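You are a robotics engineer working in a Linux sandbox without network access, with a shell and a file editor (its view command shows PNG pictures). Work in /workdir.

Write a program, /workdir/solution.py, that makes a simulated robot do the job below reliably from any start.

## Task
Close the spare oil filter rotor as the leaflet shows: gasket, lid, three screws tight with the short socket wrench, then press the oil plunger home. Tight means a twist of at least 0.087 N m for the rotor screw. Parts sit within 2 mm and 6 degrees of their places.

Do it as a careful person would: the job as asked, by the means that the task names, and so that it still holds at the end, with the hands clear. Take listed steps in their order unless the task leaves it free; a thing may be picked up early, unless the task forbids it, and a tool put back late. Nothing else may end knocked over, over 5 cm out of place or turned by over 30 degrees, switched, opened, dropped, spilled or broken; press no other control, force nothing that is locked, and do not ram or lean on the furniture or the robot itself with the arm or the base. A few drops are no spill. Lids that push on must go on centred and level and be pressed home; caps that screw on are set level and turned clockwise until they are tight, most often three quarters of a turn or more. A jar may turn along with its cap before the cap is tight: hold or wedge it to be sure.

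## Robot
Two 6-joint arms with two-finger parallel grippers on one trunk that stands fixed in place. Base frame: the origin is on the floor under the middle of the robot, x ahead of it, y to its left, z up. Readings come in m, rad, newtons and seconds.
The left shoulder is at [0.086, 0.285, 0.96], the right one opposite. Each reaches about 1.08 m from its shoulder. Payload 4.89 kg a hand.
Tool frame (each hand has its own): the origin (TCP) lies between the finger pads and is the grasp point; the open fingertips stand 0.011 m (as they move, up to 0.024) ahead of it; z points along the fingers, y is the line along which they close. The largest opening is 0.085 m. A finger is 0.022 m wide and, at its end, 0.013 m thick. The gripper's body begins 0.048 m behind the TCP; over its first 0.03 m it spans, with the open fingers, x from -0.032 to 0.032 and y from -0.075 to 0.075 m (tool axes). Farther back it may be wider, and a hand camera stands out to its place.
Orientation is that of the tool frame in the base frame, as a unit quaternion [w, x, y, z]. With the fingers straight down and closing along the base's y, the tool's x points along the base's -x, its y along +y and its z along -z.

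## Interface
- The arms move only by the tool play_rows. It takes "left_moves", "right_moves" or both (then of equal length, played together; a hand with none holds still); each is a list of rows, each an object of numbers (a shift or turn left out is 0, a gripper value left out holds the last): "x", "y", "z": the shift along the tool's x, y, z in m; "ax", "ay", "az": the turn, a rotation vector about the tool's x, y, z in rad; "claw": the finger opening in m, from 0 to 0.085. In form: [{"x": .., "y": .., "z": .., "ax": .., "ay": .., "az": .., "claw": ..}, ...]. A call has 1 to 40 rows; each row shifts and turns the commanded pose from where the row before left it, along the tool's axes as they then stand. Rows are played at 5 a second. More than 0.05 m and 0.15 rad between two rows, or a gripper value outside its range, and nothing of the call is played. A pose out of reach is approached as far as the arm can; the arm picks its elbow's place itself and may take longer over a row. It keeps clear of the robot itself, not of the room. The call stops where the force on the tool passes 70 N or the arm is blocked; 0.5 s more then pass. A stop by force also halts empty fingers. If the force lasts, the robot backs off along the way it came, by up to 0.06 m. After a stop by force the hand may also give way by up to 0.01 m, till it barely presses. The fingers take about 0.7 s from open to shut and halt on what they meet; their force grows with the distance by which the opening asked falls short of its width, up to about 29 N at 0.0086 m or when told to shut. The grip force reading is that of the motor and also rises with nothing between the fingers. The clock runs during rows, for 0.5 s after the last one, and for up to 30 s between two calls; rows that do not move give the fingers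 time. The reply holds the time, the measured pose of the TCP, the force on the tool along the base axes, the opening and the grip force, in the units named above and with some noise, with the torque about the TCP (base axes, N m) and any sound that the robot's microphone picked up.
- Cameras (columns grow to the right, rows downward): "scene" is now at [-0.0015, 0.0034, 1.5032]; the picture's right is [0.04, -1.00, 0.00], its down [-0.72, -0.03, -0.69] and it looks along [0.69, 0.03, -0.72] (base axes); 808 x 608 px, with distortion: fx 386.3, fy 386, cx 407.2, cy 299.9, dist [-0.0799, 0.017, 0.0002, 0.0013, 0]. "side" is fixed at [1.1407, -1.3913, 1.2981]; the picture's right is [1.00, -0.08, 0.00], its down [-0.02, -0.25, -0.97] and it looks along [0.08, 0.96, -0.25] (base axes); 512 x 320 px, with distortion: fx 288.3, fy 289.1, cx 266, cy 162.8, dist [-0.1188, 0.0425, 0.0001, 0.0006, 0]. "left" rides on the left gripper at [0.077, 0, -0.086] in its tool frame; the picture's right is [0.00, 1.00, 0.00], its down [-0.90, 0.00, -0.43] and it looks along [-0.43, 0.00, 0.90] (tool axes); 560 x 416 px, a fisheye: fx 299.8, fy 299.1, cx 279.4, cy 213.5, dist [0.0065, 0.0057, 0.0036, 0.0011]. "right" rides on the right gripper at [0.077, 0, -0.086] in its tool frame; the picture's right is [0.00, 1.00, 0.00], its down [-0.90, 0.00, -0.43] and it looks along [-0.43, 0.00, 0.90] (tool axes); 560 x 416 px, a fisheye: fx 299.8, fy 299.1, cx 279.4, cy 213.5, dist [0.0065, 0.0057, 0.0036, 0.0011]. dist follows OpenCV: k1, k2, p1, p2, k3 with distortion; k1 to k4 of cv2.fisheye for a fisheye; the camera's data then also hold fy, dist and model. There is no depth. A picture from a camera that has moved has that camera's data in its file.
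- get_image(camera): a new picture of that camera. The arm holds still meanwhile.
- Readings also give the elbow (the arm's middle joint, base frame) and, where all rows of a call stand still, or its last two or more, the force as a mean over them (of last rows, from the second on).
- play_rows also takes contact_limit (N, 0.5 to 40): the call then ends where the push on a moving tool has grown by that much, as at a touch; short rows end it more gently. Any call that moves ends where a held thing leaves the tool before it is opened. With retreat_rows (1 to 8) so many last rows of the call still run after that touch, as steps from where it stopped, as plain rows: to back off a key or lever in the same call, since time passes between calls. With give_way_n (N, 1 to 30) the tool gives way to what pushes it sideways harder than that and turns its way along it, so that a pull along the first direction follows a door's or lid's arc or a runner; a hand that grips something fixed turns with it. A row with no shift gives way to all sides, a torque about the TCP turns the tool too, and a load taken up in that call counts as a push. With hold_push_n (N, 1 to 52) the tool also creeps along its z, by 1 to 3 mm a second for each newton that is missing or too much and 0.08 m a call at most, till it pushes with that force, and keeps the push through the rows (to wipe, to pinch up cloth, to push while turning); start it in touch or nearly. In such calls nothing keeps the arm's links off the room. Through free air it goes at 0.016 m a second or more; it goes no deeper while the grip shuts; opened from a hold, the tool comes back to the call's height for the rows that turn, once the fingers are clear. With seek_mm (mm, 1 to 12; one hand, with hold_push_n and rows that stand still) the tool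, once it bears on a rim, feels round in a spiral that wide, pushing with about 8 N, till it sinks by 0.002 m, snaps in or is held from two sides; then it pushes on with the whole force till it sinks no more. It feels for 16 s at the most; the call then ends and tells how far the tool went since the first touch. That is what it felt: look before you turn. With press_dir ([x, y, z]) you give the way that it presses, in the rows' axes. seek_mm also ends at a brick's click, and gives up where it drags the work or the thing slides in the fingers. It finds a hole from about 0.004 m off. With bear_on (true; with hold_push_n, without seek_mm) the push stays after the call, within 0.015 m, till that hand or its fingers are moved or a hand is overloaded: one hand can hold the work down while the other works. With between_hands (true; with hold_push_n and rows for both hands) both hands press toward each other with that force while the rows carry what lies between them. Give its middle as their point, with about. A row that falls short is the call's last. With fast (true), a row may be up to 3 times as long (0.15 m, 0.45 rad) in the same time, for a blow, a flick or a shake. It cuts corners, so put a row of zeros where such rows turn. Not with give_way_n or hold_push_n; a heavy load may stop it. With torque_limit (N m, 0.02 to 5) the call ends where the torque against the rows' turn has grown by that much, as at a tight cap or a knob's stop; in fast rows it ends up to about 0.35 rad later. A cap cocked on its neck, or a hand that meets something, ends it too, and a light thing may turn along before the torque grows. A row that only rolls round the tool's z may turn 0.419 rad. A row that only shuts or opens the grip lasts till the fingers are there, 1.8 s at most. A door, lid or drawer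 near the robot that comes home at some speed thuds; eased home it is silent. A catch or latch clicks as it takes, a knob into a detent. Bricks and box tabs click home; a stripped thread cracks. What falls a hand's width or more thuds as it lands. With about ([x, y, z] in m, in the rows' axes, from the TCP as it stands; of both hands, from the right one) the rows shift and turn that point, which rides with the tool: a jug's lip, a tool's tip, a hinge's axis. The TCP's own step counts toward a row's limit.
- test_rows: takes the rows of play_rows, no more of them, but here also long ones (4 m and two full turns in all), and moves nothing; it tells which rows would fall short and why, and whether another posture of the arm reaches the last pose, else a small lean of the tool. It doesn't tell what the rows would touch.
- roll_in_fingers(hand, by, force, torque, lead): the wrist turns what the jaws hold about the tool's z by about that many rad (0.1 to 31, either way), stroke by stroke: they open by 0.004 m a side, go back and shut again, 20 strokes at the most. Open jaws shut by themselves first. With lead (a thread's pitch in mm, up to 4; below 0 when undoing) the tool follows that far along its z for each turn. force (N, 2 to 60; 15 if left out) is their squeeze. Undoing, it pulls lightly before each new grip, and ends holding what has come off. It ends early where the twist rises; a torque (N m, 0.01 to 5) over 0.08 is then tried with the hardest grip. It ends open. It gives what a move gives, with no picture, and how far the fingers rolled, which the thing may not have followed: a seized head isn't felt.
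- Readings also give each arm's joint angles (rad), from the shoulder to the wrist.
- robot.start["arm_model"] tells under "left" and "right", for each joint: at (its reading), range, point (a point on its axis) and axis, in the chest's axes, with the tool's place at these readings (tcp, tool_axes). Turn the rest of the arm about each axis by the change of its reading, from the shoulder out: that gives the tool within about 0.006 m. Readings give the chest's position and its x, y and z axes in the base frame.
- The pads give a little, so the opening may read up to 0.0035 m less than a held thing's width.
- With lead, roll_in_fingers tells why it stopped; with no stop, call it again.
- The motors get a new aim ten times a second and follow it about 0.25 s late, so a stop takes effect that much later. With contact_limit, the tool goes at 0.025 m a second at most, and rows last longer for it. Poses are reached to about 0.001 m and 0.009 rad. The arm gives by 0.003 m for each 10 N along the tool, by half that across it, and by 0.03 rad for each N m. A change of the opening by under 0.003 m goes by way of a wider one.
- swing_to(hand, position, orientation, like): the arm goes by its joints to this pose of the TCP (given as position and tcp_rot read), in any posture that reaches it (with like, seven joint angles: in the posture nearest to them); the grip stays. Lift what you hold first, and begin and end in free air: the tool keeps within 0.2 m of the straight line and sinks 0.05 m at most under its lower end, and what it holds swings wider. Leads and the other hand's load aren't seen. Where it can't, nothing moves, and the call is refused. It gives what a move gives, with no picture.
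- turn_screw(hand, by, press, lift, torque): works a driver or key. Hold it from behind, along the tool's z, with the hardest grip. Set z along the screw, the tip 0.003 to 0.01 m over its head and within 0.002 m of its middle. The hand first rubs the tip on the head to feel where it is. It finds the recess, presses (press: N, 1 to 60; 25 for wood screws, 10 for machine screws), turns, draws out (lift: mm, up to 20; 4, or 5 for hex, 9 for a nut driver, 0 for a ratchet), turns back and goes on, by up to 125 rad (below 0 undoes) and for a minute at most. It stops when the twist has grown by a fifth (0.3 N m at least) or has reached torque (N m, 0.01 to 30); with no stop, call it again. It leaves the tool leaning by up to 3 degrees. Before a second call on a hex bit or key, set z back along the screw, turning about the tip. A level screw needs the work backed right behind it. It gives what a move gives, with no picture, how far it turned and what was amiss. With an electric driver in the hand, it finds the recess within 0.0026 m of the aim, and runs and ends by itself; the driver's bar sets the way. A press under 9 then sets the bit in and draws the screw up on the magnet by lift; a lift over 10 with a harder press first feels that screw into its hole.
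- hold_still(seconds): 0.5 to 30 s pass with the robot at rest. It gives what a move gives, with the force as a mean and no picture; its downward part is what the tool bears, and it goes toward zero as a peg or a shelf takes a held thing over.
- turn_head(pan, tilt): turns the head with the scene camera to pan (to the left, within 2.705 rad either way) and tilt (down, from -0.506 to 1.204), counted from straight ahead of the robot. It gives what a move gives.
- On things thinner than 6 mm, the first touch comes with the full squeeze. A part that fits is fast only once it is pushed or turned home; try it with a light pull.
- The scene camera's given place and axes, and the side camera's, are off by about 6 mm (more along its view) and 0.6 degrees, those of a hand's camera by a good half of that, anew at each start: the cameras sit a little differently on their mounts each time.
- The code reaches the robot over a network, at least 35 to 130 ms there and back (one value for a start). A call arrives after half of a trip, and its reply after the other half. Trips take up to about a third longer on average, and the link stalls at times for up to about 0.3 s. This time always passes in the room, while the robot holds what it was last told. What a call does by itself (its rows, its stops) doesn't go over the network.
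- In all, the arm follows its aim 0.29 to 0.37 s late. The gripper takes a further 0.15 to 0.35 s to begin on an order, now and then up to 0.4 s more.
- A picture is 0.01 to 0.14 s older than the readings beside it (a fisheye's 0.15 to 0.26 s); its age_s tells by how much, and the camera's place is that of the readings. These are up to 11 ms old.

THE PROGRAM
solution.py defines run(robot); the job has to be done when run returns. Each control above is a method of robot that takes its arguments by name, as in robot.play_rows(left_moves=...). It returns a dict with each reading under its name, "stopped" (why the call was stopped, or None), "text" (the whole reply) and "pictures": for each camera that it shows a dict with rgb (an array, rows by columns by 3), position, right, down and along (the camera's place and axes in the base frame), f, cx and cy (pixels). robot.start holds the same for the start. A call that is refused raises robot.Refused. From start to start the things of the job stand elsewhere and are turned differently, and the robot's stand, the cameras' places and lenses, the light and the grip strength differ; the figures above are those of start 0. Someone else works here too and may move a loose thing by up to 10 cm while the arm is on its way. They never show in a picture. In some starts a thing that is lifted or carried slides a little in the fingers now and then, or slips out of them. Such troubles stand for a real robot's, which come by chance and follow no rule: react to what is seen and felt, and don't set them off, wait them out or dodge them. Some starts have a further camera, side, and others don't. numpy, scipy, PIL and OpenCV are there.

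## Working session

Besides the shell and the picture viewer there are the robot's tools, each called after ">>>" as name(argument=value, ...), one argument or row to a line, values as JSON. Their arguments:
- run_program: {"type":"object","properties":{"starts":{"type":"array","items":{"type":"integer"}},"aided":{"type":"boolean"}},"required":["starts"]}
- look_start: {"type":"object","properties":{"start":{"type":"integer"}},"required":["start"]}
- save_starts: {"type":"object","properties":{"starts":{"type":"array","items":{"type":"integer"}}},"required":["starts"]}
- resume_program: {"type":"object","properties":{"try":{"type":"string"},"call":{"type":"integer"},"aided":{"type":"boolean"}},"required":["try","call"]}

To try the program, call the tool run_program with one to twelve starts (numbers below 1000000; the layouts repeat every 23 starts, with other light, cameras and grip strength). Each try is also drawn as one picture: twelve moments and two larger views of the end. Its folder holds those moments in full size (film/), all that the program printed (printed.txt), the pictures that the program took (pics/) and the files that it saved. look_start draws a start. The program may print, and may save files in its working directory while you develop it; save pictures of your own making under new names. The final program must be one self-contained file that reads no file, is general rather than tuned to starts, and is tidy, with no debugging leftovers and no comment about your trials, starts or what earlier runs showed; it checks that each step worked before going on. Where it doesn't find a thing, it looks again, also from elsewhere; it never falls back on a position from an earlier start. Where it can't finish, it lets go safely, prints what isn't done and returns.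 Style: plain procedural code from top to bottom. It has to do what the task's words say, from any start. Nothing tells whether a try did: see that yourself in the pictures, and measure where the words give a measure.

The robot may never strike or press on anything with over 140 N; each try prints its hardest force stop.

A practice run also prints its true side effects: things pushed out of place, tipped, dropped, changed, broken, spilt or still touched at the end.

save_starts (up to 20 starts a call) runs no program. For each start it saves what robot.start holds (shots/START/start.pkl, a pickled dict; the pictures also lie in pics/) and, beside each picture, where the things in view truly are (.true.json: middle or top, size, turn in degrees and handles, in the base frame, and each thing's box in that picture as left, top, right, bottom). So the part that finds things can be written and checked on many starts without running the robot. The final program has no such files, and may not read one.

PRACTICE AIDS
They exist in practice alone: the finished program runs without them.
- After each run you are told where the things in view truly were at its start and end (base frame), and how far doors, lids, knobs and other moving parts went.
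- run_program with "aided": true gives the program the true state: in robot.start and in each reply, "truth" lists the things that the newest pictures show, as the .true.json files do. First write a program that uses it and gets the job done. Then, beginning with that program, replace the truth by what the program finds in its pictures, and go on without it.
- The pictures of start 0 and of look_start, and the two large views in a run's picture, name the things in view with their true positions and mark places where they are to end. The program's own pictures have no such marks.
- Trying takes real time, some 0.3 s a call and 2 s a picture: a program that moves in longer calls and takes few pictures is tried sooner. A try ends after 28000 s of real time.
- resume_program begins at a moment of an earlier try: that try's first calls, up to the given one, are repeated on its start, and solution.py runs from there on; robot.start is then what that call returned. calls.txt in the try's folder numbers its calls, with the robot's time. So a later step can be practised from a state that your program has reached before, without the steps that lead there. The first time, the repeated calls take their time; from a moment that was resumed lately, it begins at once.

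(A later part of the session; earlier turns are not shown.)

```bash
cd /workdir && cat src/c_match.py src/d_find.py
```

```text
# ---------------------------------------------------------------- finding a part's pose

FACE = 0.792  # height of the rotor's sealing face
BOLT_CIRCLE = 0.028
THIRDS = np.arange(3) * 2 * np.pi / 3
LIGHT, RED, BLUE = np.eye(3)
LUMA = LIGHT + 0.3 * RED + 0.1 * BLUE


def rod(radius, low, high=None, middle=(0.0, 0.0), ink=255):
    """Rim points of a cylinder along a part's z; with no ink it is a hole."""
    rim = radius * heading(np.linspace(0, 2 * np.pi, 48, endpoint=False)) + [*middle[:2], 0.0]
    return np.r_[rim + UP * low, rim + UP * (low if high is None else high)], ink


def bolt_holes(radius, z, ink=255):
    return [rod(radius, z, middle=BOLT_CIRCLE * heading(angle), ink=ink) for angle in THIRDS]


def bar(radius, length, z):
    """Rim points of a cylinder along a part's x."""
    return rod(radius, -length / 2, length / 2)[0][:, ::-1] + UP * z, 255


SCREW_HEAD = [rod(0.005, 0.0087, 0.0102), rod(0.0042, 0.0102, 0.0155)]
SCREW_SHANK = [rod(0.0024, 0.0002, 0.0087)]
SCREW_TOP = [rod(0.004, 0.0157, ink=0)]
GASKET = [rod(0.037, 0.0, 0.0015), rod(0.0207, 0.0008, ink=0)]
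PLUNGER = [rod(0.0045, 0.0, 0.01), rod(0.0073, 0.01, 0.022)]
WRENCH = [rod(0.0068, 0.0, 0.02), rod(0.004, 0.02, 0.116), bar(0.004, 0.1, 0.121), rod(0.0055, 0.115, 0.126)]

# A look is a list of layers: the tint in which a shape stands out (None: either way) and the shape.
LOOKS = {
    "hole": [(-LUMA, [rod(0.0024, 0.0)])],
    "rotor": [(-LUMA, bolt_holes(0.0024, 0.0)), (None, [rod(0.0204, 0.0)])],
    "gasket": [(None, GASKET), (None, bolt_holes(0.0035, 0.001)),
               (-RED, GASKET), (RED, bolt_holes(0.0035, 0.001))],
    "lid": [(-LUMA, bolt_holes(0.00275, 0.0082)), (None, [rod(0.0367, 0.006, 0.008)]),
            (-BLUE, [rod(0.0367, 0.005, 0.008)])],
    "screw": [(2 * RED - LIGHT, SCREW_HEAD), (-LUMA, SCREW_HEAD + SCREW_TOP),
              (None, SCREW_HEAD + SCREW_SHANK + SCREW_TOP)],
    "screw outline": [(2 * RED - LIGHT, SCREW_HEAD + SCREW_SHANK), (None, SCREW_HEAD + SCREW_SHANK)],
    "plunger": [(LUMA, [rod(0.0072, 0.0215)]), (-LUMA, [rod(0.0025, 0.022)]), (None, PLUNGER)],
    "plunger outline": [(None, PLUNGER)],
    "wrench": [(None, WRENCH[2:]), (LUMA, WRENCH[2:]), (None, [rod(0.004, 0.05, 0.116)]),
               (None, [rod(0.0051, 0.1253)])],
    "wrench hub": [(None, [rod(0.0051, 0.1253)])],
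}


def slopes(image, blur):
    """The gradient of a picture as complex numbers."""
    smooth = cv2.GaussianBlur(image, (0, 0), blur)
    gradient = np.dstack([cv2.Sobel(smooth, -1, 0, 1), cv2.Sobel(smooth, -1, 1, 0)]) / 8
    gradient[np.isnan(gradient)] = 0.0
    return gradient.view(np.complex64)[..., 0]


def either_way(edge):
    """Doubles the angles of a gradient, so that light on dark equals dark on light."""
    return edge ** 2 / (np.abs(edge) + 1e-12)


def match(views, layers, poses, span, grain):
    """Fits a part's outlines to the edges in these views.

    Each pose (origin, axes) is tried at all level shifts up to span, in steps of grain.
    Returns the best origin and axes and how well they fit, from 0 to about 1.
    """
    centre = np.mean([origin + axes @ layers[0][1][0][0].mean(0) for origin, axes in poses], 0)
    scores, slack = 0.0, int(span / grain) + 1
    for view in views:
        eye = camera(view)[0]

        def shadow(points):
            rays = points - eye
            return (eye + rays * (centre[2] - eye[2]) / rays[:, 2:] - centre)[:, :2] / grain

        drawings = [[[(shadow(origin + points @ axes.T), ink) for points, ink in shape]
                     for _, shape in layers] for origin, axes in poses]
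        corners = np.vstack([rim for drawing in drawings for shape in drawing for rim, _ in shape])
        low, high = np.floor(corners.min(0)) - 5, np.ceil(corners.max(0)) + 5
        patch = lattice(*(np.arange(a - slack, b + slack) * grain for a, b in zip(low, high)), [0.0])
        tint = np.dstack(tints(colours(view, centre + patch[:, :, 0]))).astype(np.float32)
        pixel = np.linalg.norm(centre - eye) / view["f"] / grain
        size, fields = [fft.next_fast_len(length) for length in tint.shape[:2]], []
        for weights, _ in layers:
            edge = float(pixel) * slopes(tint @ np.float32(LUMA if weights is None else weights), 0.5 * pixel)
            edge /= np.abs(edge) ** 0.7 * 0.3 ** 0.3 + 0.015
            fields.append(fft.fft2(either_way(edge) if weights is None else edge, size))
        tried = []
        for drawing in drawings:
            total = 0.0
            for (weights, _), shape, field in zip(layers, drawing, fields):
                canvas = np.zeros((high - low).astype(int), np.uint8)
                for rim, ink in shape:
                    outline = cv2.convexHull(np.rint(16 * (rim - low)[:, ::-1]).astype(np.int32))
                    cv2.fillConvexPoly(canvas, outline, ink, cv2.LINE_AA, 4)
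                edge = slopes(canvas.astype(np.float32), 1.0)
                edge *= 1 / (np.abs(edge).sum() + 1e-6)
                total += field * fft.fft2(either_way(edge) if weights is None else edge, size).conj()
            tried.append(fft.ifft2(total).real[:2 * slack + 1, :2 * slack + 1])
        scores += np.array(tried) / (len(views) * len(layers))
    best, *peak = np.unravel_index(scores.argmax(), scores.shape)
    crest = np.maximum(scores[best] - 0.97 * scores.max(), 0.0) + 1e-12
    crest *= gap(lattice(*map(np.arange, crest.shape)), peak) < 4
    shift = (np.array(ndimage.center_of_mass(crest)) - slack) * grain
    return poses[best][0] + [*shift, 0.0], poses[best][1], float(scores.max())


def spun(origin, axes, half_range, step):
    """The same pose turned about the upright by several angles."""
    return [(origin, turn(UP * angle) @ axes) for angle in np.arange(-half_range, half_range + 1e-9, step)]


def polish(views, layers, origin, axes, steps, grain):
    """Improves a pose by trying these steps, each a lift and a turn, either way."""
    for _ in range(8):
        poses = [(origin, axes)] + [(origin + sign * lift * UP, turn(sign * np.array(twist)) @ axes)
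                                    for lift, twist in steps for sign in (1, -1)]
        origin, axes, score = match(views, layers, poses, 8 * grain, grain)
        if axes is poses[0][1]:
            break
    return origin, axes, score


def fit_disc(views, kind, place, span, axes=np.eye(3), half_range=np.pi / 3):
    """Pose of a level part with three bolt holes."""
    origin, axes, _ = match(views, LOOKS[kind], spun(place, axes, half_range, 0.07), span, 0.0006)
    origin, axes, _ = match(views, LOOKS[kind], spun(origin, axes, 0.06, 0.015), 0.0015, 0.0003)
    return match(views, LOOKS[kind], spun(origin, axes, 0.012, 0.004), 0.001, 0.0002)


def holes_of(origin, axes):
    return origin + BOLT_CIRCLE * heading(THIRDS) @ axes.T


def calibrate(close_views, far_views, place):
    """Finds the rotor's pose and the errors of both cameras' mounts from the bolt holes."""
    def adopt(values):
        state["mount"] = dict(zip(HANDS, values[:12].reshape(2, 6)))
        return at_height(values[12:14], FACE), turn(UP * values[14])

    def misses(values):
        holes = holes_of(*adopt(values))
        errors = [project(view, holes[index]) - seen for view, index, seen in sightings]
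        return np.concatenate(errors + [values[:12] * 20])

    rough = [match([view], LOOKS["rotor"], spun(place, np.eye(3), np.pi / 3, 0.07), 0.014, 0.0006)
             for view in close_views]
    angle = np.angle(sum(score * np.exp(3j * bearing(axes[:, 0])) for _, axes, score in rough)) / 3
    values = np.r_[np.zeros(12), place[:2], angle]
    expected = [holes_of(origin, turn(UP * angle)) for origin, _, _ in rough]
    for span in (0.002, 0.003, 0.0012):
        sightings = []
        for view, holes in zip(close_views + far_views, expected):
            for index, hole in enumerate(holes):
                found, _, score = match([view], LOOKS["hole"], [(hole, np.eye(3))], span, 0.0001)
                if score > 0.45:
                    sightings.append((view, index, project(view, found)))
        fit = least_squares(misses, values, x_scale=0.001, loss="cauchy", f_scale=0.4)
        values = fit.x
        expected = [holes_of(*adopt(values))] * len(close_views + far_views)
    note("calibrate", len(sightings), np.sqrt(np.mean(fit.fun[:-12] ** 2)), quiet=True)  #D
    if len(sightings) < 15 or np.median(np.abs(fit.fun)) > 0.5:
        raise Snag("the rotor's holes were not seen clearly")
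    return adopt(values)


# ---------------------------------------------------------------- the bench from above

CELL = 0.002
BENCH = lattice(np.arange(0.55, 1.06, CELL), np.arange(-0.62, 0.56, CELL), [0.0])[:, :, 0]

# What gives a thing away from afar: its height, its tint, and the bands in and around it.
HINTS = {
    "rotor": (0.748, lambda light, red, blue: red < -0.15, (0.04, 0.054), (0.08, 0.09)),
    "gasket": (0.75, lambda light, red, blue: red < -0.15, (0.023, 0.035), (0.04, 0.046)),
    "lid": (0.748, lambda light, red, blue: blue < -0.3 - red, (0.0, 0.034), (0.04, 0.046)),
    "screw": (0.749, lambda light, red, blue: 2 * red - light, (0.0, 0.005), (0.006, 0.01)),
    "plunger": (0.761, lambda light, red, blue: light + blue, (0.002, 0.007), (0.008, 0.012)),
    "wrench": (0.785, lambda light, red, blue: red > 0.2, (0.0, 0.02), (0.05, 0.06)),
}


def from_above(views, z):
    """The tints that each view shows at this height over each cell of the bench."""
    return tints(np.array([colours(view, BENCH + UP * z) for view in views]))


def band_mean(images, valid, band):
    """The mean of each picture over a ring round each cell, and how much of that ring was seen."""
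    reach = np.arange(-int(band[1] / CELL), int(band[1] / CELL) + 1) * CELL
    radius = np.linalg.norm(lattice(reach, reach), axis=-1)
    ring = np.float32((radius >= band[0]) & (radius <= band[1]))[None]
    total, cover = (signal.fftconvolve(np.float32(np.where(valid, part, 0.0)), ring / ring.sum(), "same", (1, 2))
                    for part in (images, 1.0))
    return total / np.maximum(cover, 0.3), cover


def candidates(kind, views, allowed, count):
    """The places in the allowed cells that look most like this kind of thing."""
    z, tint, inner, outer = HINTS[kind]
    light, red, blue = from_above(views, z)
    (inside, cover), (around, cover_around) = (
        band_mean(tint(light, red, blue), np.isfinite(light), band) for band in (inner, outer))
    seen = (cover > 0.6) & (cover_around > 0.3)
    score, votes = (seen * np.tanh(2 * (inside - around))).sum(0), seen.sum(0) + 0.5
    score = np.where(allowed, score / votes, 0.0)
    peaks = (score == ndimage.maximum_filter(score, 7)) & (score > 0.05)
    return BENCH[peaks][np.argsort(-score[peaks])[:count]]


def leaflet_heights(views):
    """Heights of the standing leaflets, from the long bright edge at their foot."""
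    light, red, _ = from_above(views, TABLE + 0.002)
    behind, before = np.roll(light, -2, 1), np.roll(light, 2, 1)
    rising = (behind - before > 0.15) & (behind > 0.12) & (np.abs(np.roll(red, -2, 1)) < 0.16)
    edge = rising.sum(0) >= np.clip(np.isfinite(light).sum(0) / 2, 1, 2)
    feet = np.zeros_like(edge)
    for slant in range(-10, 11):
        line = cv2.line(np.zeros((21, 71), np.float32), (0, 10 - slant), (70, 10 + slant), 1 / 71)
        feet |= cv2.filter2D(np.float32(edge), -1, line, borderType=cv2.BORDER_CONSTANT) > 0.6
    feet &= BENCH[..., 0] > 0.75
    depth = np.cumsum(np.maximum.accumulate(ndimage.maximum_filter(feet, (1, 21)), 0), 0) * CELL
    return TABLE + np.minimum(2.1 * ndimage.grey_closing(depth, (1, 45)), 0.28)


def fixture_heights(views):
    """Heights of the wooden, dark and blue things, carved from their outlines in all views."""
    heights, standing = np.full(BENCH.shape[:2], TABLE), True
    for z in np.arange(TABLE + 0.003, 0.87, 0.006):
        light, red, blue = from_above(views, z)
        solid = (red - blue > 0.3) | (blue > 0.15) | (light < -0.9) | (light > 0.3) & (blue < -0.1)
        seen = np.isfinite(light).sum(0)
        standing = standing & ndimage.binary_closing(solid.sum(0) > 0.75 * seen, np.ones((3, 3)))
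        heights[standing] = z + 0.003
    return ndimage.grey_opening(heights, 4)


def rectangle_round(cells):
    """The cells of the smallest rectangle round these cells, and its corners."""
    corners = cv2.boxPoints(cv2.minAreaRect(np.argwhere(cells)[:, ::-1].astype(np.float32)))
    return cv2.fillConvexPoly(np.zeros(cells.shape), np.rint(corners).astype(np.int32), 1.0), corners


def rotor_heights(views):
    """Heights of the rotor, of the green plate under it and of that plate's bolts."""
    light, red, _ = from_above(views, 0.748)
    distance = gap(BENCH, state["rotor"][0])
    green = ((red < -0.15).sum(0) > 0.5 * np.isfinite(light).sum(0)) & (distance < 0.082)
    plate, corners = rectangle_round(green | (distance < 0.05))
    for corner in corners.mean(0) + 0.8 * (corners - corners.mean(0)):
        cv2.circle(plate, np.rint(corner).astype(int), 3, 1.5, -1)
    return np.where(distance < 0.04, FACE + 0.0015, TABLE + 0.008 * plate)


def stand_heights(views, gasket):
    """Heights of the pale wooden stand that the gasket lies on."""
    light, red, blue = from_above(views, gasket["origin"][2])
    distance = gap(BENCH, gasket["origin"])
    pale = ((light > 0.15) & (red > 0.0) & (blue < -0.1)).sum(0) > 0.6 * np.isfinite(light).sum(0)
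    stand = pale & (distance < 0.058) | (distance < 0.02)
    return TABLE + (gasket["origin"][2] - TABLE) * rectangle_round(stand)[0]


def height_under(points):
    cells = np.rint((points - BENCH[0, 0])[..., :2] / CELL).astype(int)
    cells = np.clip(cells, 0, np.array(BENCH.shape[:2]) - 1)
    return state["heights"][cells[..., 0], cells[..., 1]]


def in_sight(eye, point):
    ray = point + np.linspace(0.006, 0.15, 40)[:, None] * unit(eye - point)
    return (ray[:, 2] > height_under(ray) - 0.004).all()


def best_views(views, point, count):
    """The nearest views that show this point."""
    useful = [view for view in views if in_sight(camera(view)[0], point)
              and np.isfinite(colours(view, point + 0.006 * heading(THIRDS)[None])).all()]
    return sorted(useful, key=lambda view: np.linalg.norm(camera(view)[0] - point))[:count]


# ---------------------------------------------------------------- the loose parts

# The true solids, and the tilts in degrees at which each kind may come to rest.
SOLIDS = {
    "gasket": [rod(0.037, 0.0, 0.0015)],
    "lid": [rod(0.0197, 0.0, 0.005), rod(0.0367, 0.005, 0.008), rod(0.018, 0.008, 0.011),
            rod(0.0102, 0.011, 0.0235)],
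    "screw": [rod(0.0025, 0.0, 0.0085), rod(0.0052, 0.0085, 0.0102), rod(0.0042, 0.0102, 0.0157)],
    "plunger": PLUNGER,
    "wrench": WRENCH,
}
TILTS = {"gasket": (0,), "lid": (0,), "screw": (0, 101), "plunger": (0, 30, 90), "wrench": (0,)}
LEAST_FIT = {"gasket": 0.25, "lid": 0.25, "screw": 0.38, "plunger": 0.36, "wrench": 0.15}


def resting(kind, place, level, tilt, direction):
    """The pose of a part that rests on this level with its middle over this place."""
    axes = turn(UP * direction) @ turn([0.0, np.radians(tilt), 0.0])
    points = np.vstack([rim for rim, _ in SOLIDS[kind]]) @ axes.T
    return at_height(place - (points.min(0) + points.max(0)) / 2, level - points[:, 2].min()), axes


def middle(part):
    points = np.vstack([rim for rim, _ in SOLIDS[part["kind"]]]) @ part["axes"].T
    return part["origin"] + (points.min(0) + points.max(0)) / 2


def surface(part):
    """Points all over a part."""
    points = []
    for rim, _ in SOLIDS[part["kind"]]:
        low, high = rim[:48:2], rim[48::2]
        shares = np.linspace(0, 1, int(np.linalg.norm(high[0] - low[0]) / 0.004) + 2)
        points += [low + share * (high - low) for share in shares]
        points += [high + share * (high.mean(0) - high) for share in (0.15, 0.3, 0.45, 0.7)]
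    return part["origin"] + np.vstack(points) @ part["axes"].T


def lying(part):
    return part["axes"][2, 2] < 0.5


def levels_at(place):
    """The heights on which a small part may rest at this place."""
    ground = height_under(place + 0.005 * heading(np.arange(8) * np.pi / 4))
    return [TABLE] + [level for level in (0.748, 0.762) if ground.max() > level - 0.003]


def locate(kind, views, place, tilts):
    """The part of this kind near this place, in the pose that fits the views best."""
    if kind == "wrench":
        poses = spun(at_height(place, TABLE + 0.004), turn(UP * np.pi / 2), np.pi / 2, 0.13)
        origin, axes, _ = match(views, LOOKS[kind], poses, 0.022, 0.0012)
        fits = [match(views, LOOKS[kind], spun(origin, axes, 0.09, 0.03), 0.004, 0.0005)]
    elif kind in ("gasket", "lid"):
        levels = (TABLE, TABLE + 0.012) if kind == "gasket" else (TABLE,)
        fits = [fit_disc(views, kind, at_height(place, level), 0.012) for level in levels]
    else:
        fits = []
        for tilt in tilts:
            ways = np.arange(16 if tilt % 180 else 1) * np.pi / 8
            poses = [resting(kind, place, level, tilt, way) for level in levels_at(place) for way in ways]
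            origin, axes, score = match(views, look_of(kind, poses[0][1]), poses, 0.005, 0.0004)
            fits.append((origin, axes, score - (0.04 if tilt else 0.0)))
    origin, axes, score = max(fits, key=lambda fit: fit[2])
    return dict(kind=kind, origin=origin, axes=axes, fit=score, views=views)


def look_of(kind, axes):
    return LOOKS[kind + " outline" if axes[2, 2] < 0.5 else kind]


def believable(part):
    """Whether a part fits its pictures well, and on ground where it can be."""
    if part["kind"] not in ("screw", "plunger"):
        return part["fit"] > LEAST_FIT[part["kind"]]
    centre = middle(part)
    ring = centre + 0.011 * heading(np.arange(12) * np.pi / 6)[None]
    light, red, blue = np.nanmedian(tints(np.vstack([colours(view, ring) for view in part["views"]])), (1, 2))
    return (part["fit"] > LEAST_FIT[part["kind"]] and light > -0.8 and red - blue < 0.35
            and not (height_under(centre) > TABLE + 0.01 and part["origin"][2] < TABLE + 0.02))


def find(kind, views, count, tilts=(0,), region=True):
    """Up to this many parts of a kind that are not known yet, the clearest first."""
    small = kind in ("screw", "plunger")
    allowed = (gap(BENCH, state["rotor"][0]) > 0.042) & region
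    if small:
        allowed &= state["heights"] < TABLE + 0.01
    for part in state["parts"]:
        allowed &= gap(BENCH, middle(part)) > (0.039 if part["kind"] in ("gasket", "lid") else 0.009)
    found = []
    for place in candidates(kind, views, allowed, 30 if small else 3):
        close = best_views(views, place + UP * (0.865 if kind == "wrench" else 0.755), 4)
        if len(close) >= 2:
            part = locate(kind, close, place, tilts)
            note("candidate", kind, part["origin"], part["axes"][2, 2], part["fit"], believable(part), quiet=True)  #D
            if believable(part):
                found.append(part)
                if not small:
                    break
    distinct = []
    for part in sorted(found, key=lambda part: -part["fit"]):
        if all(gap(middle(part), middle(other)) > 0.008 for other in distinct + state["parts"]):
            distinct.append(part)
    return distinct[:count]


def survey():
    """Pictures of the whole bench from both hands."""
    views = []
    for hand in HANDS:
        withdraw(hand)
    for x, left_y, right_y, yaw in ((0.7, 0.1, -0.36, 0.0), (0.7, 0.32, -0.13, 0.0),
                                    (0.83, 0.3, -0.1, 1.57), (0.83, 0.1, -0.3, 1.57)):
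        move_both({hand: (np.array([x, y, 0.935]), attitude(SIDE[hand] * yaw))
                   for hand, y in zip(HANDS, (left_y, right_y))}, claw=0.0)
        views += [look(hand) for hand in HANDS]
    return views


def views_around(place):
    """Pictures of a place from three sides, taken from above everything."""
    hand = min(HANDS, key=lambda hand: gap(place, state["arms"][hand]["point"][0]))
    views = []
    for yaw in (1.4, 0.0, -1.4):
        axes = attitude(arm_heading(hand, place) + yaw)
        travel(hand, *drawn_in(hand, at_height(place - 0.035 * axes[:, 0], 0.935), axes), claw=0.0)
        views.append(look(hand))
    return views


def views_of_rotor(hand, place):
    """Close pictures of the rotor from five sides."""
    views, outward = [], bearing(place - state["arms"][hand]["point"][0])
    travel(hand, *drawn_in(hand, at_height(place + [-0.04, 0.04 * SIDE[hand], 0.0], 0.935), DOWN), claw=0.0)
    for yaw, pitch, roll, ahead in ((0.0, 0.5, 0.0, (0.03, 0.0, 0.1)), (1.2, 0.0, 0.0, (0.035, 0.0, 0.05)),
                                    (0.0, 0.0, 0.35, (0.04, 0.0, 0.06)), (-1.2, 0.0, 0.0, (0.035, 0.0, 0.05)),
                                    (0.0, -0.15, 0.0, (0.05, 0.02, 0.08))):
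        axes = attitude(yaw + outward / 2, pitch, roll * SIDE[hand])
        move(hand, *drawn_in(hand, place - axes @ ahead, axes))
        views.append(look(hand))
    return views


def find_wrench(views):
    """The wrench stands too high to show well in a survey, so each likely block gets a closer look."""
    for place in candidates("wrench", views, True, 3):
        found = find("wrench", views_around(place), 1, region=gap(BENCH, place) < 0.04)
        if found:
            return found
    return []


def search(kind, near=None):
    """Looks for a part that is not known, first round a likely place and then everywhere."""
    found = []
    if near is not None:
        found = find(kind, views_around(near), 1, TILTS[kind], gap(BENCH, near) < 0.14)
    for _ in range(2):
        if not found:
            views = survey()
            found = find_wrench(views) if kind == "wrench" else find(kind, views, 1, TILTS[kind])
    if not found:
        raise Snag(f"no {kind} was found")
    note("search", kind, found[0]["origin"], found[0]["axes"][:, 2], found[0]["fit"])  #D
    state["parts"] += found
    return found[0]


def study_bench():
    """Finds the rotor, the fixtures and the loose parts."""
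    views = survey()
    places = candidates("rotor", views, BENCH[..., 0] < 0.86, 1)
    if not len(places):
        raise Snag("the rotor was not found")
    place = at_height(places[0], FACE)
    close = [view for hand in HANDS for view in views_of_rotor(hand, place)]
    state["heights"] = np.full(BENCH.shape[:2], TABLE)
    state["rotor"] = calibrate(close, best_views(views, place, 4), place)
    state["parts"] = []
    for kind in ("gasket", "lid"):
        state["parts"] += find(kind, views + close, 1)
    state["parts"] += find_wrench(views)
    fixtures = fixture_heights(views + close[::5])
    fixtures[gap(BENCH, state["rotor"][0]) < 0.06] = TABLE
    for part in state["parts"]:
        if part["kind"] == "lid":
            fixtures[gap(BENCH, part["origin"]) < 0.044] = TABLE
        if part["kind"] == "gasket":
            near = gap(BENCH, part["origin"]) < 0.058
            fixtures[near] = stand_heights(views, part)[near]
    state["heights"] = np.maximum.reduce([leaflet_heights(views), fixtures, rotor_heights(views)])
    state["parts"] += find("plunger", views + close, 1, (0, 30))
    state["parts"] += find("screw", views + close, 3)
```

```bash
cd /workdir && cat src/e_plan.py src/f_steps.py
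```

```text
# ---------------------------------------------------------------- planning a grip

# A hold is the tool's place and axes in the axes of a part. A seat is a pose that a part may be given.
# Grips from above: the opening before, the part's width, the fingertips' height over the part's foot,
# how far a ledge under the fingertips reaches, and the pitches and shifts on the pad that may be used.
GRIPS = {
    "gasket": (0.085, 0.074, -0.0034, 0.0, (0.0,), (0.0,)),
    "lid": (0.036, 0.0204, 0.0128, 0.011, (0.0, 0.25, -0.25), (0.0,)),
    "screw": (0.02, 0.008, 0.0107, 0.0035, (0.0, 0.25, -0.25, 0.5, -0.5), (0.0, 0.005, -0.005)),
    "plunger": (0.026, 0.0146, 0.014, 0.005, (0.0, 0.25, -0.25, 0.5, -0.5), (0.0, 0.004, -0.004)),
    "wrench": (0.03, 0.012, 0.092, 0.0, (0.0,), (0.0,)),
}
# Grips on the stem of a lying part: the opening before, the stem's width, and the place of the
# pad's corner under the axis and along it.
STEM_GRIPS = {"screw": (0.016, 0.005, 0.0034, 0.007), "plunger": (0.02, 0.009, 0.005, 0.0085)}


def grip_of(part):
    return (STEM_GRIPS if lying(part) else GRIPS)[part["kind"]]


def tool_at(origin, axes, hold):
    return origin + axes @ hold[0], axes @ hold[1]


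def lever_of(hold):
    """The part's origin in tool axes."""
    return -hold[0] @ hold[1]


def hold_from_above(kind, yaw, pitch=0.0, shift=0.0):
    _, width, height, ledge, _, _ = GRIPS[kind]
    frame = attitude(yaw, pitch)
    return UP * (height + ledge * abs(np.tan(pitch))) - frame @ [shift, 0.0, fingertips(width)], frame


def holds_for(part):
    """Ways to hold a part, each with what speaks against it."""
    kind = part["kind"]
    if lying(part):
        _, width, depth, edge = STEM_GRIPS[kind]
        for side in (1, -1):
            for pitch in (0.0, np.arcsin(part["axes"][2, 2])):
                frame = turn([0.0, pitch, 0.0]) @ [[0, 0, 1], [0, side, 0], [-side, 0, 0]]
                corner = frame @ [-side * 0.011, 0.0, fingertips(width)]
                yield 0.01 * abs(pitch), ([depth, 0.0, edge] - corner, frame)
        return
    for yaw in np.arange(0, 2 * np.pi, np.pi if kind == "wrench" else np.pi / 12):
        holes_hidden = abs(wrap(yaw, THIRDS[1])) if kind == "lid" else 0.0
        for pitch in GRIPS[kind][4]:
            for shift in GRIPS[kind][5]:
                cost = 0.012 * abs(pitch) + 0.4 * abs(shift) + 0.004 * holes_hidden
                yield cost, hold_from_above(kind, yaw, pitch, shift)


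def obstacles(place, without):
    """Points on all that stands near this place, save one part."""
    heights, distance = state["heights"], gap(BENCH, place)
    tops = BENCH + UP * heights[..., None]
    wide = (BENCH + UP * ndimage.maximum_filter(heights, 3)[..., None])[::3, ::3]
    points = [tops[(distance < 0.06) & (heights > TABLE)],
              wide[(np.abs(distance[::3, ::3] - 0.14) < 0.08) & (wide[..., 2] > TABLE)]]
    beside = ndimage.minimum_filter(heights, 3)
    for z in np.arange(TABLE + 0.006, 0.84, 0.006):
        points.append(BENCH[(distance < 0.06) & (heights > z) & (beside < z)] + UP * z)
    points += [surface(part) for part in state["parts"] if part is not without
               and gap(part["origin"], place) < 0.22]
    return np.vstack(points + [place - UP])


def clearance(points, position, axes, widths):
    """How near the hand comes to any of the points on its way along the fingers to this pose."""
    local = np.float32((points - position) @ axes)
    local[:, 1] = np.abs(local[:, 1])
    boxes = np.float32(np.vstack([hand_boxes(widths[0]), hand_boxes(widths[1])[:1]]))
    boxes[:, 0, 2] = -1.0
    outside = np.maximum(boxes[:, None, 0] - local, local - boxes[:, None, 1])
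    return float((np.linalg.norm(np.maximum(outside, 0), axis=-1) + np.minimum(outside.max(-1), 0)).min())


def wrist_turn(hand, position, axes):
    return abs(split(hand, position, axes)[0] - arm_heading(hand, position))


def best_seat(hand, part, hold, seats):
    """A seat that this hand reaches with room to spare; the groups of seats are tried in order."""
    for group in seats:
        points, options = obstacles(group[0][0], part), []
        for seat in group:
            tool = tool_at(*seat, hold)
            room = clearance(points, *tool, GRIPS[part["kind"]][:2])
            if room > 0.0:
                options.append((min(room, 0.012) - 0.0005 * wrist_turn(hand, *tool), seat, tool))
        for _, seat, (position, axes) in sorted(options, key=lambda option: -option[0]):
            if reachable(hand, position + 0.02 * UP, axes):
                return seat
    return None


def plan_grip(part, seats, tried=()):
    """The hand and the hold that leave the most room and let the part reach a seat."""
    points, options = obstacles(middle(part), part), []
    for cost, hold in holds_for(part):
        position, axes = tool_at(part["origin"], part["axes"], hold)
        room = clearance(points, position, axes, grip_of(part)[:2])
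        cost += 0.006 * sum(abs(axes[:, 1] @ closing) > 0.92 for closing in tried)
        for hand in HANDS:
            stretch = gap(position, state["arms"][hand]["point"][0])
            awkward = 0.0004 * wrist_turn(hand, position, axes) + 0.003 * stretch
            if room > -0.004 and axes[2, 2] < -0.8 and stretch < 1.1:
                options.append((min(room, 0.012) - cost - awkward, hand, hold, room))
    for merit, hand, hold, room in sorted(options, key=lambda option: -option[0]):
        last_grip = (OTHER[hand], hold_from_above(part["kind"], 0.0)) if lying(part) else (hand, hold)
        if (reachable(hand, *tool_at(part["origin"], part["axes"], hold))
                and (not seats or best_seat(last_grip[0], part, last_grip[1], seats))):
            note("plan", part["kind"], hand, "room", round(room * 1e3, 1), "tool", *tool_at(part["origin"], part["axes"], hold)[1].T[[0, 2]].round(2), quiet=True)  #D
            return merit, hand, hold
    return -np.inf, None, None


def seats_on_rotor(place, z, count):
    return [(at_height(place, z), turn(UP * 2 * np.pi * k / count) @ state["rotor"][1]) for k in range(count)]


# ---------------------------------------------------------------- picking up

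def forget(part):
    state["parts"] = [other for other in state["parts"] if other is not part]
    state["last seen"][part["kind"]] = middle(part)


def loose(kind):
    """The known parts of a kind that are not fitted yet; looks for one if there is none."""
    parts = [part for part in state["parts"] if part["kind"] == kind and not part.get("fitted")]
    return parts or [search(kind, state["last seen"].get(kind))]


def still_there(part, view):
    """Checks a part's place in a close picture and makes it more exact."""
    kind, origin, axes = part["kind"], part["origin"], part["axes"]
    layers = LOOKS["wrench hub"] if kind == "wrench" else look_of(kind, axes)
    seen, _, fit = match([view], layers, [(origin, axes)], 0.005, 0.0003)
    note("still_there", kind, (seen - origin)[:2] * 1e3, round(fit, 2), quiet=True)  #D
    if fit < 0.6 * LEAST_FIT[kind] or gap(seen, origin) > 0.0045:
        return False
    views = [view] + part["views"][:2]
    spins = [(0.0, (0.0, 0.0, 0.04 if lying(part) else 0.005))]
    if kind == "wrench" or kind in STEM_GRIPS and not lying(part):
        spins = []
    part["origin"], part["axes"], _ = polish(views, layers, origin, axes, spins, 0.0002 if gap(seen, origin) < 0.0015 else 0.0003)
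    return True


def shut(hand, width):
    """Grips a thing of this width; the gasket is only pinched."""
    play(hand, [{"claw": 0.069 if width > 0.07 else 0.0}])
    return -0.003 < opening(hand) - width < 0.0018


def take(hand, part, hold):
    """Notes that a hand has shut on a part at about the planned hold."""
    planned, (position, frame) = tool_at(part["origin"], part["axes"], hold), pose(hand)
    part["hold"] = hold[0] + hold[1] @ ((position - planned[0]) @ frame * [1, 0, 1]), hold[1]
    part["taken from"] = part["origin"], part["axes"]
    state["held"][hand] = part


def pose_in(hand):
    """The pose of the part that a hand holds."""
    (position, frame), hold = pose(hand), state["held"][hand]["hold"]
    return position + frame @ lever_of(hold), frame @ hold[1].T


def note_pose(hand, origin, axes):
    position, frame = pose(hand)
    state["held"][hand]["hold"] = (position - origin) @ axes, axes.T @ frame


def let_go(hand):
    """Opens the fingers; the part is taken to stay where it is."""
    part = state["held"][hand]
    claw = grip_of(dict(part, axes=part["taken from"][1]))[0]
    part["origin"], part["axes"] = pose_in(hand)
    play(hand, [{"claw": claw}])
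    return state["held"].pop(hand)


def pick_up(kind, seats):
    """Takes a part of this kind so that it can go to one of the seats; returns the hand."""
    tried = []
    for _ in range(8):
        plans = [(*plan_grip(part, seats, tried), part) for part in loose(kind)]
        _, hand, hold, part = max(plans, key=lambda plan: plan[0])
        if hand is None:
            raise Snag(f"the {kind} is out of reach")
        wide, width = grip_of(part)[:2]
        position, axes = tool_at(part["origin"], part["axes"], hold)
        travel(hand, position - 0.03 * axes[:, 2], axes, claw=wide)
        if not still_there(part, look(hand)):
            note("moved", kind)  #D
            forget(part)
            search(kind, middle(part))
            continue
        position, axes = tool_at(part["origin"], part["axes"], hold)
        check(part, "before")  #D
        move(hand, position - 0.024 * axes[:, 2], axes)
        if feel(hand, position - 0.001 * axes[:, 2] - pose(hand)[0], 0.002, 4.0):
            note("blocked", kind, (pose(hand)[0] - position) * 1e3)  #D
            tried.append(axes[:, 1])
            continue
        settle(hand, position, axes)
        if not shut(hand, width):
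            note("missed", kind, opening(hand))  #D
            play(hand, [{"claw": wide}])
            forget(part)
            search(kind, middle(part))
            continue
        take(hand, part, hold)
        withdraw(hand)
        return hand_over(hand) if lying(part) else hand
    raise Snag(f"the {kind} could not be picked up")


def hand_over(giver):
    """Stands up a part that was picked up lying: the other hand takes it by its head."""
    taker, part = OTHER[giver], state["held"][giver]
    head, under = (unit(np.array([0.0, -SIDE[giver], way])) for way in (1.0, -1.0))
    origin, axes = np.array([0.62, 0.0, 1.0]), np.stack([under, np.cross(head, under), head], 1)
    hold = max((hold_from_above(part["kind"], yaw) for yaw in (np.pi / 2, -np.pi / 2)),
               key=lambda hold: -(axes @ hold[1])[0, 0])
    wide, width = GRIPS[part["kind"]][:2]
    position, frame = tool_at(origin, axes, hold)
    move_both({giver: tool_at(origin, axes, part["hold"]), taker: (position + 0.07 * head, frame)}, claw=wide)
    origin, axes = pose_in(giver)
    position, frame = tool_at(origin, axes, hold)
    move(taker, position + 0.015 * head, frame)
    snapshot(taker, "handover")  #D
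    settle(taker, position, frame)
    if not shut(taker, width):
        note("handover missed", opening(taker))  #D
        play(taker, [{"claw": wide}])
        move(taker, position + 0.07 * head, frame)
        raise Snag(f"the {part['kind']} was not passed on")
    let_go(giver)
    taken_from = part["taken from"]
    take(taker, part, hold)
    part["taken from"] = resting(part["kind"], taken_from[0], TABLE, 0, 0.0)
    move_both({hand: (pose(hand)[0] - 0.06 * pose(hand)[1][:, 2], pose(hand)[1]) for hand in HANDS})
    note("handed over", opening(taker))  #D
    return taker


def carry(hand, seats, height):
    """Brings the held part to this height over the best of the seats; returns that seat."""
    part = state["held"][hand]
    seat = best_seat(hand, part, part["hold"], seats)
    if seat is None:
        raise Snag(f"the {part['kind']} cannot be brought to its place")
    travel(hand, *tool_at(seat[0] + height * UP, seat[1], part["hold"]))
    if opening(hand) < GRIPS[part["kind"]][1] - 0.004:
        raise Snag(f"the {part['kind']} has left the fingers")
    return seat


def aim(hand, origin, axes):
    """Brings the held part exactly to this pose."""
    hold = state["held"][hand]["hold"]
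    settle(hand, *tool_at(origin, axes, hold), lever_of(hold))


def lower(hand, height, force=3.0):
    """Lowers the held part till it touches or its foot is at this height; returns the foot's height."""
    feel(hand, UP * (height - pose_in(hand)[0][2]), 0.001, force)
    return pose_in(hand)[0][2]


def back_off(hand, distance=0.035):
    position, axes = pose(hand)
    move(hand, position - distance * axes[:, 2], axes)


# ---------------------------------------------------------------- gasket and lid

def measure_disc_in(hand):
    """Measures how the gasket or the lid really sits in the fingers."""
    kind, views = state["held"][hand]["kind"], [look(hand)]
    origin, axes = pose_in(hand)
    before = origin, axes  #D
    level = fit_disc(views, kind, origin, 0.008, axes, 0.3)
    closing = pose(hand)[1][:, 1]
    steps = [(0.001, (0.0, 0.0, 0.0)), (0.0, 0.02 * closing), (0.0, (0.0, 0.0, 0.005))]
    free = polish(views, LOOKS[kind], *level[:2], steps, 0.0003)
    origin, axes, fit = free if free[2] > 1.06 * level[2] else level
    for tag, f in (("level", level), ("free", free)):  #D
        note("in hand", kind, tag, (f[0] - before[0]) * 1e3, np.degrees(rotation_vector(f[1] @ before[1].T)), round(f[2], 3), quiet=True)  #D
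    if fit < LEAST_FIT[kind]:
        raise Snag(f"the {kind} is not seen in the fingers")
    note_pose(hand, origin, axes)
    check(dict(kind=kind, origin=origin, axes=axes), "in hand")  #D


def measure_disc_on_rotor(hand, part, seat):
    """How far a laid gasket or lid is off its seat, at its worst bolt hole."""
    back_off(hand)
    part["views"] = [look(hand)]
    part["origin"], part["axes"], part["fit"] = fit_disc(part["views"], part["kind"], seat[0], 0.006, seat[1], 0.3)
    off = gap(holes_of(part["origin"], part["axes"]), holes_of(*seat)).max()
    note("laid", part["kind"], (part["origin"] - seat[0])[:2] * 1e3, round(np.degrees(rotation_vector(part["axes"] @ seat[1].T)[2]), 2), round(part["fit"], 2), round(off * 1e3, 1))  #D
    check(part, "laid")  #D
    return off if part["fit"] > LEAST_FIT[part["kind"]] else np.inf


def fit_gasket():
    seats = [seats_on_rotor(state["rotor"][0], FACE + 0.0065, 3)]
    hand = pick_up("gasket", seats)
    seat = carry(hand, seats, 0.02)
    measure_disc_in(hand)
    aim(hand, seat[0] + 0.004 * UP, seat[1])
    aim(hand, *seat)
    part = let_go(hand)
    measure_disc_on_rotor(hand, part, (state["rotor"][0], seat[1]))
    part["fitted"] = True


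def fit_lid():
    seats = [seats_on_rotor(state["rotor"][0], FACE - 0.004, 3)]
    hand = pick_up("lid", seats)
    seat = carry(hand, seats, 0.025)
    measure_disc_in(hand)
    aim(hand, seat[0] + 0.008 * UP, seat[1])
    height = lower(hand, seat[0][2] - 0.003, 4.0)
    note("lid down", (pose_in(hand)[0] - seat[0]) * 1e3)  #D
    part = let_go(hand)
    measure_disc_on_rotor(hand, part, seat)
    part["fitted"] = True


# ---------------------------------------------------------------- screws and plunger

def insert(hand, seat, mouth, force):
    """Feels the held part into a hole whose mouth is at this height."""
    along = unit(at_height(pose(hand)[1][:, 0], 0.0))
    across = np.cross(UP, along)
    for ahead, aside in ((0, 0), (1, 0), (-1, 0), (0, 1), (0, -1), (2, 0), (-2, 0), (3, 0), (-3, 0)):
        aim(hand, at_height(seat[0] + 0.001 * (ahead * along + aside * across), mouth + 0.003), seat[1])
        reached = lower(hand, seat[0][2] - 0.002, force)
        note("insert", ahead, aside, (pose_in(hand)[0] - seat[0]) * 1e3, quiet=reached < mouth - 0.003)  #D
        if reached < mouth - 0.003:
            return
        feel(hand, 0.003 * UP, 0.003, 20.0)
    raise Snag("the hole was not found")


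def fit_screw():
    taken = [part["origin"] for part in state["parts"] if part["kind"] == "screw" and part.get("fitted")]
    holes = [hole for hole in holes_of(*state["rotor"]) if all(gap(hole, other) > 0.01 for other in taken)]
    seats = [seats_on_rotor(hole, FACE, 24) for hole in sorted(holes, key=lambda hole: -hole[0])]
    hand = pick_up("screw", seats)
    seat = carry(hand, seats, 0.02)
    snapshot(hand, "screw in hand")  #D
    insert(hand, seat, FACE + 0.004, 3.0)
    part = let_go(hand)
    back_off(hand)
    part.update(origin=seat[0], axes=seat[1], fitted=True)
    snapshot(hand, "screw set"); check(part, "set")  #D


def fit_plunger():
    seats = [seats_on_rotor(state["rotor"][0], FACE + 0.01, 24)]
    hand = pick_up("plunger", seats)
    seat = carry(hand, seats, 0.025)
    snapshot(hand, "plunger in hand")  #D
    insert(hand, seat, FACE + 0.02, 8.0)
    part = let_go(hand)
    back_off(hand)
    top = seat[0] + 0.022 * UP
    axes = attitude(arm_heading(hand, top))
    move(hand, *drawn_in(hand, top + (fingertips(0.0) + 0.015) * UP, axes), claw=0.0)
    feel(hand, -0.02 * UP, 0.002, 4.0)
    play(hand, [{}] * 8, hold_push_n=20)
    note("plunger pressed", (pose(hand)[0][2] - fingertips(0.0) - top[2]) * 1e3)  #D
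    back_off(hand)
    part.update(origin=seat[0], axes=seat[1], fitted=True)
    snapshot(hand, "plunger set"); check(part, "set")  #D
```

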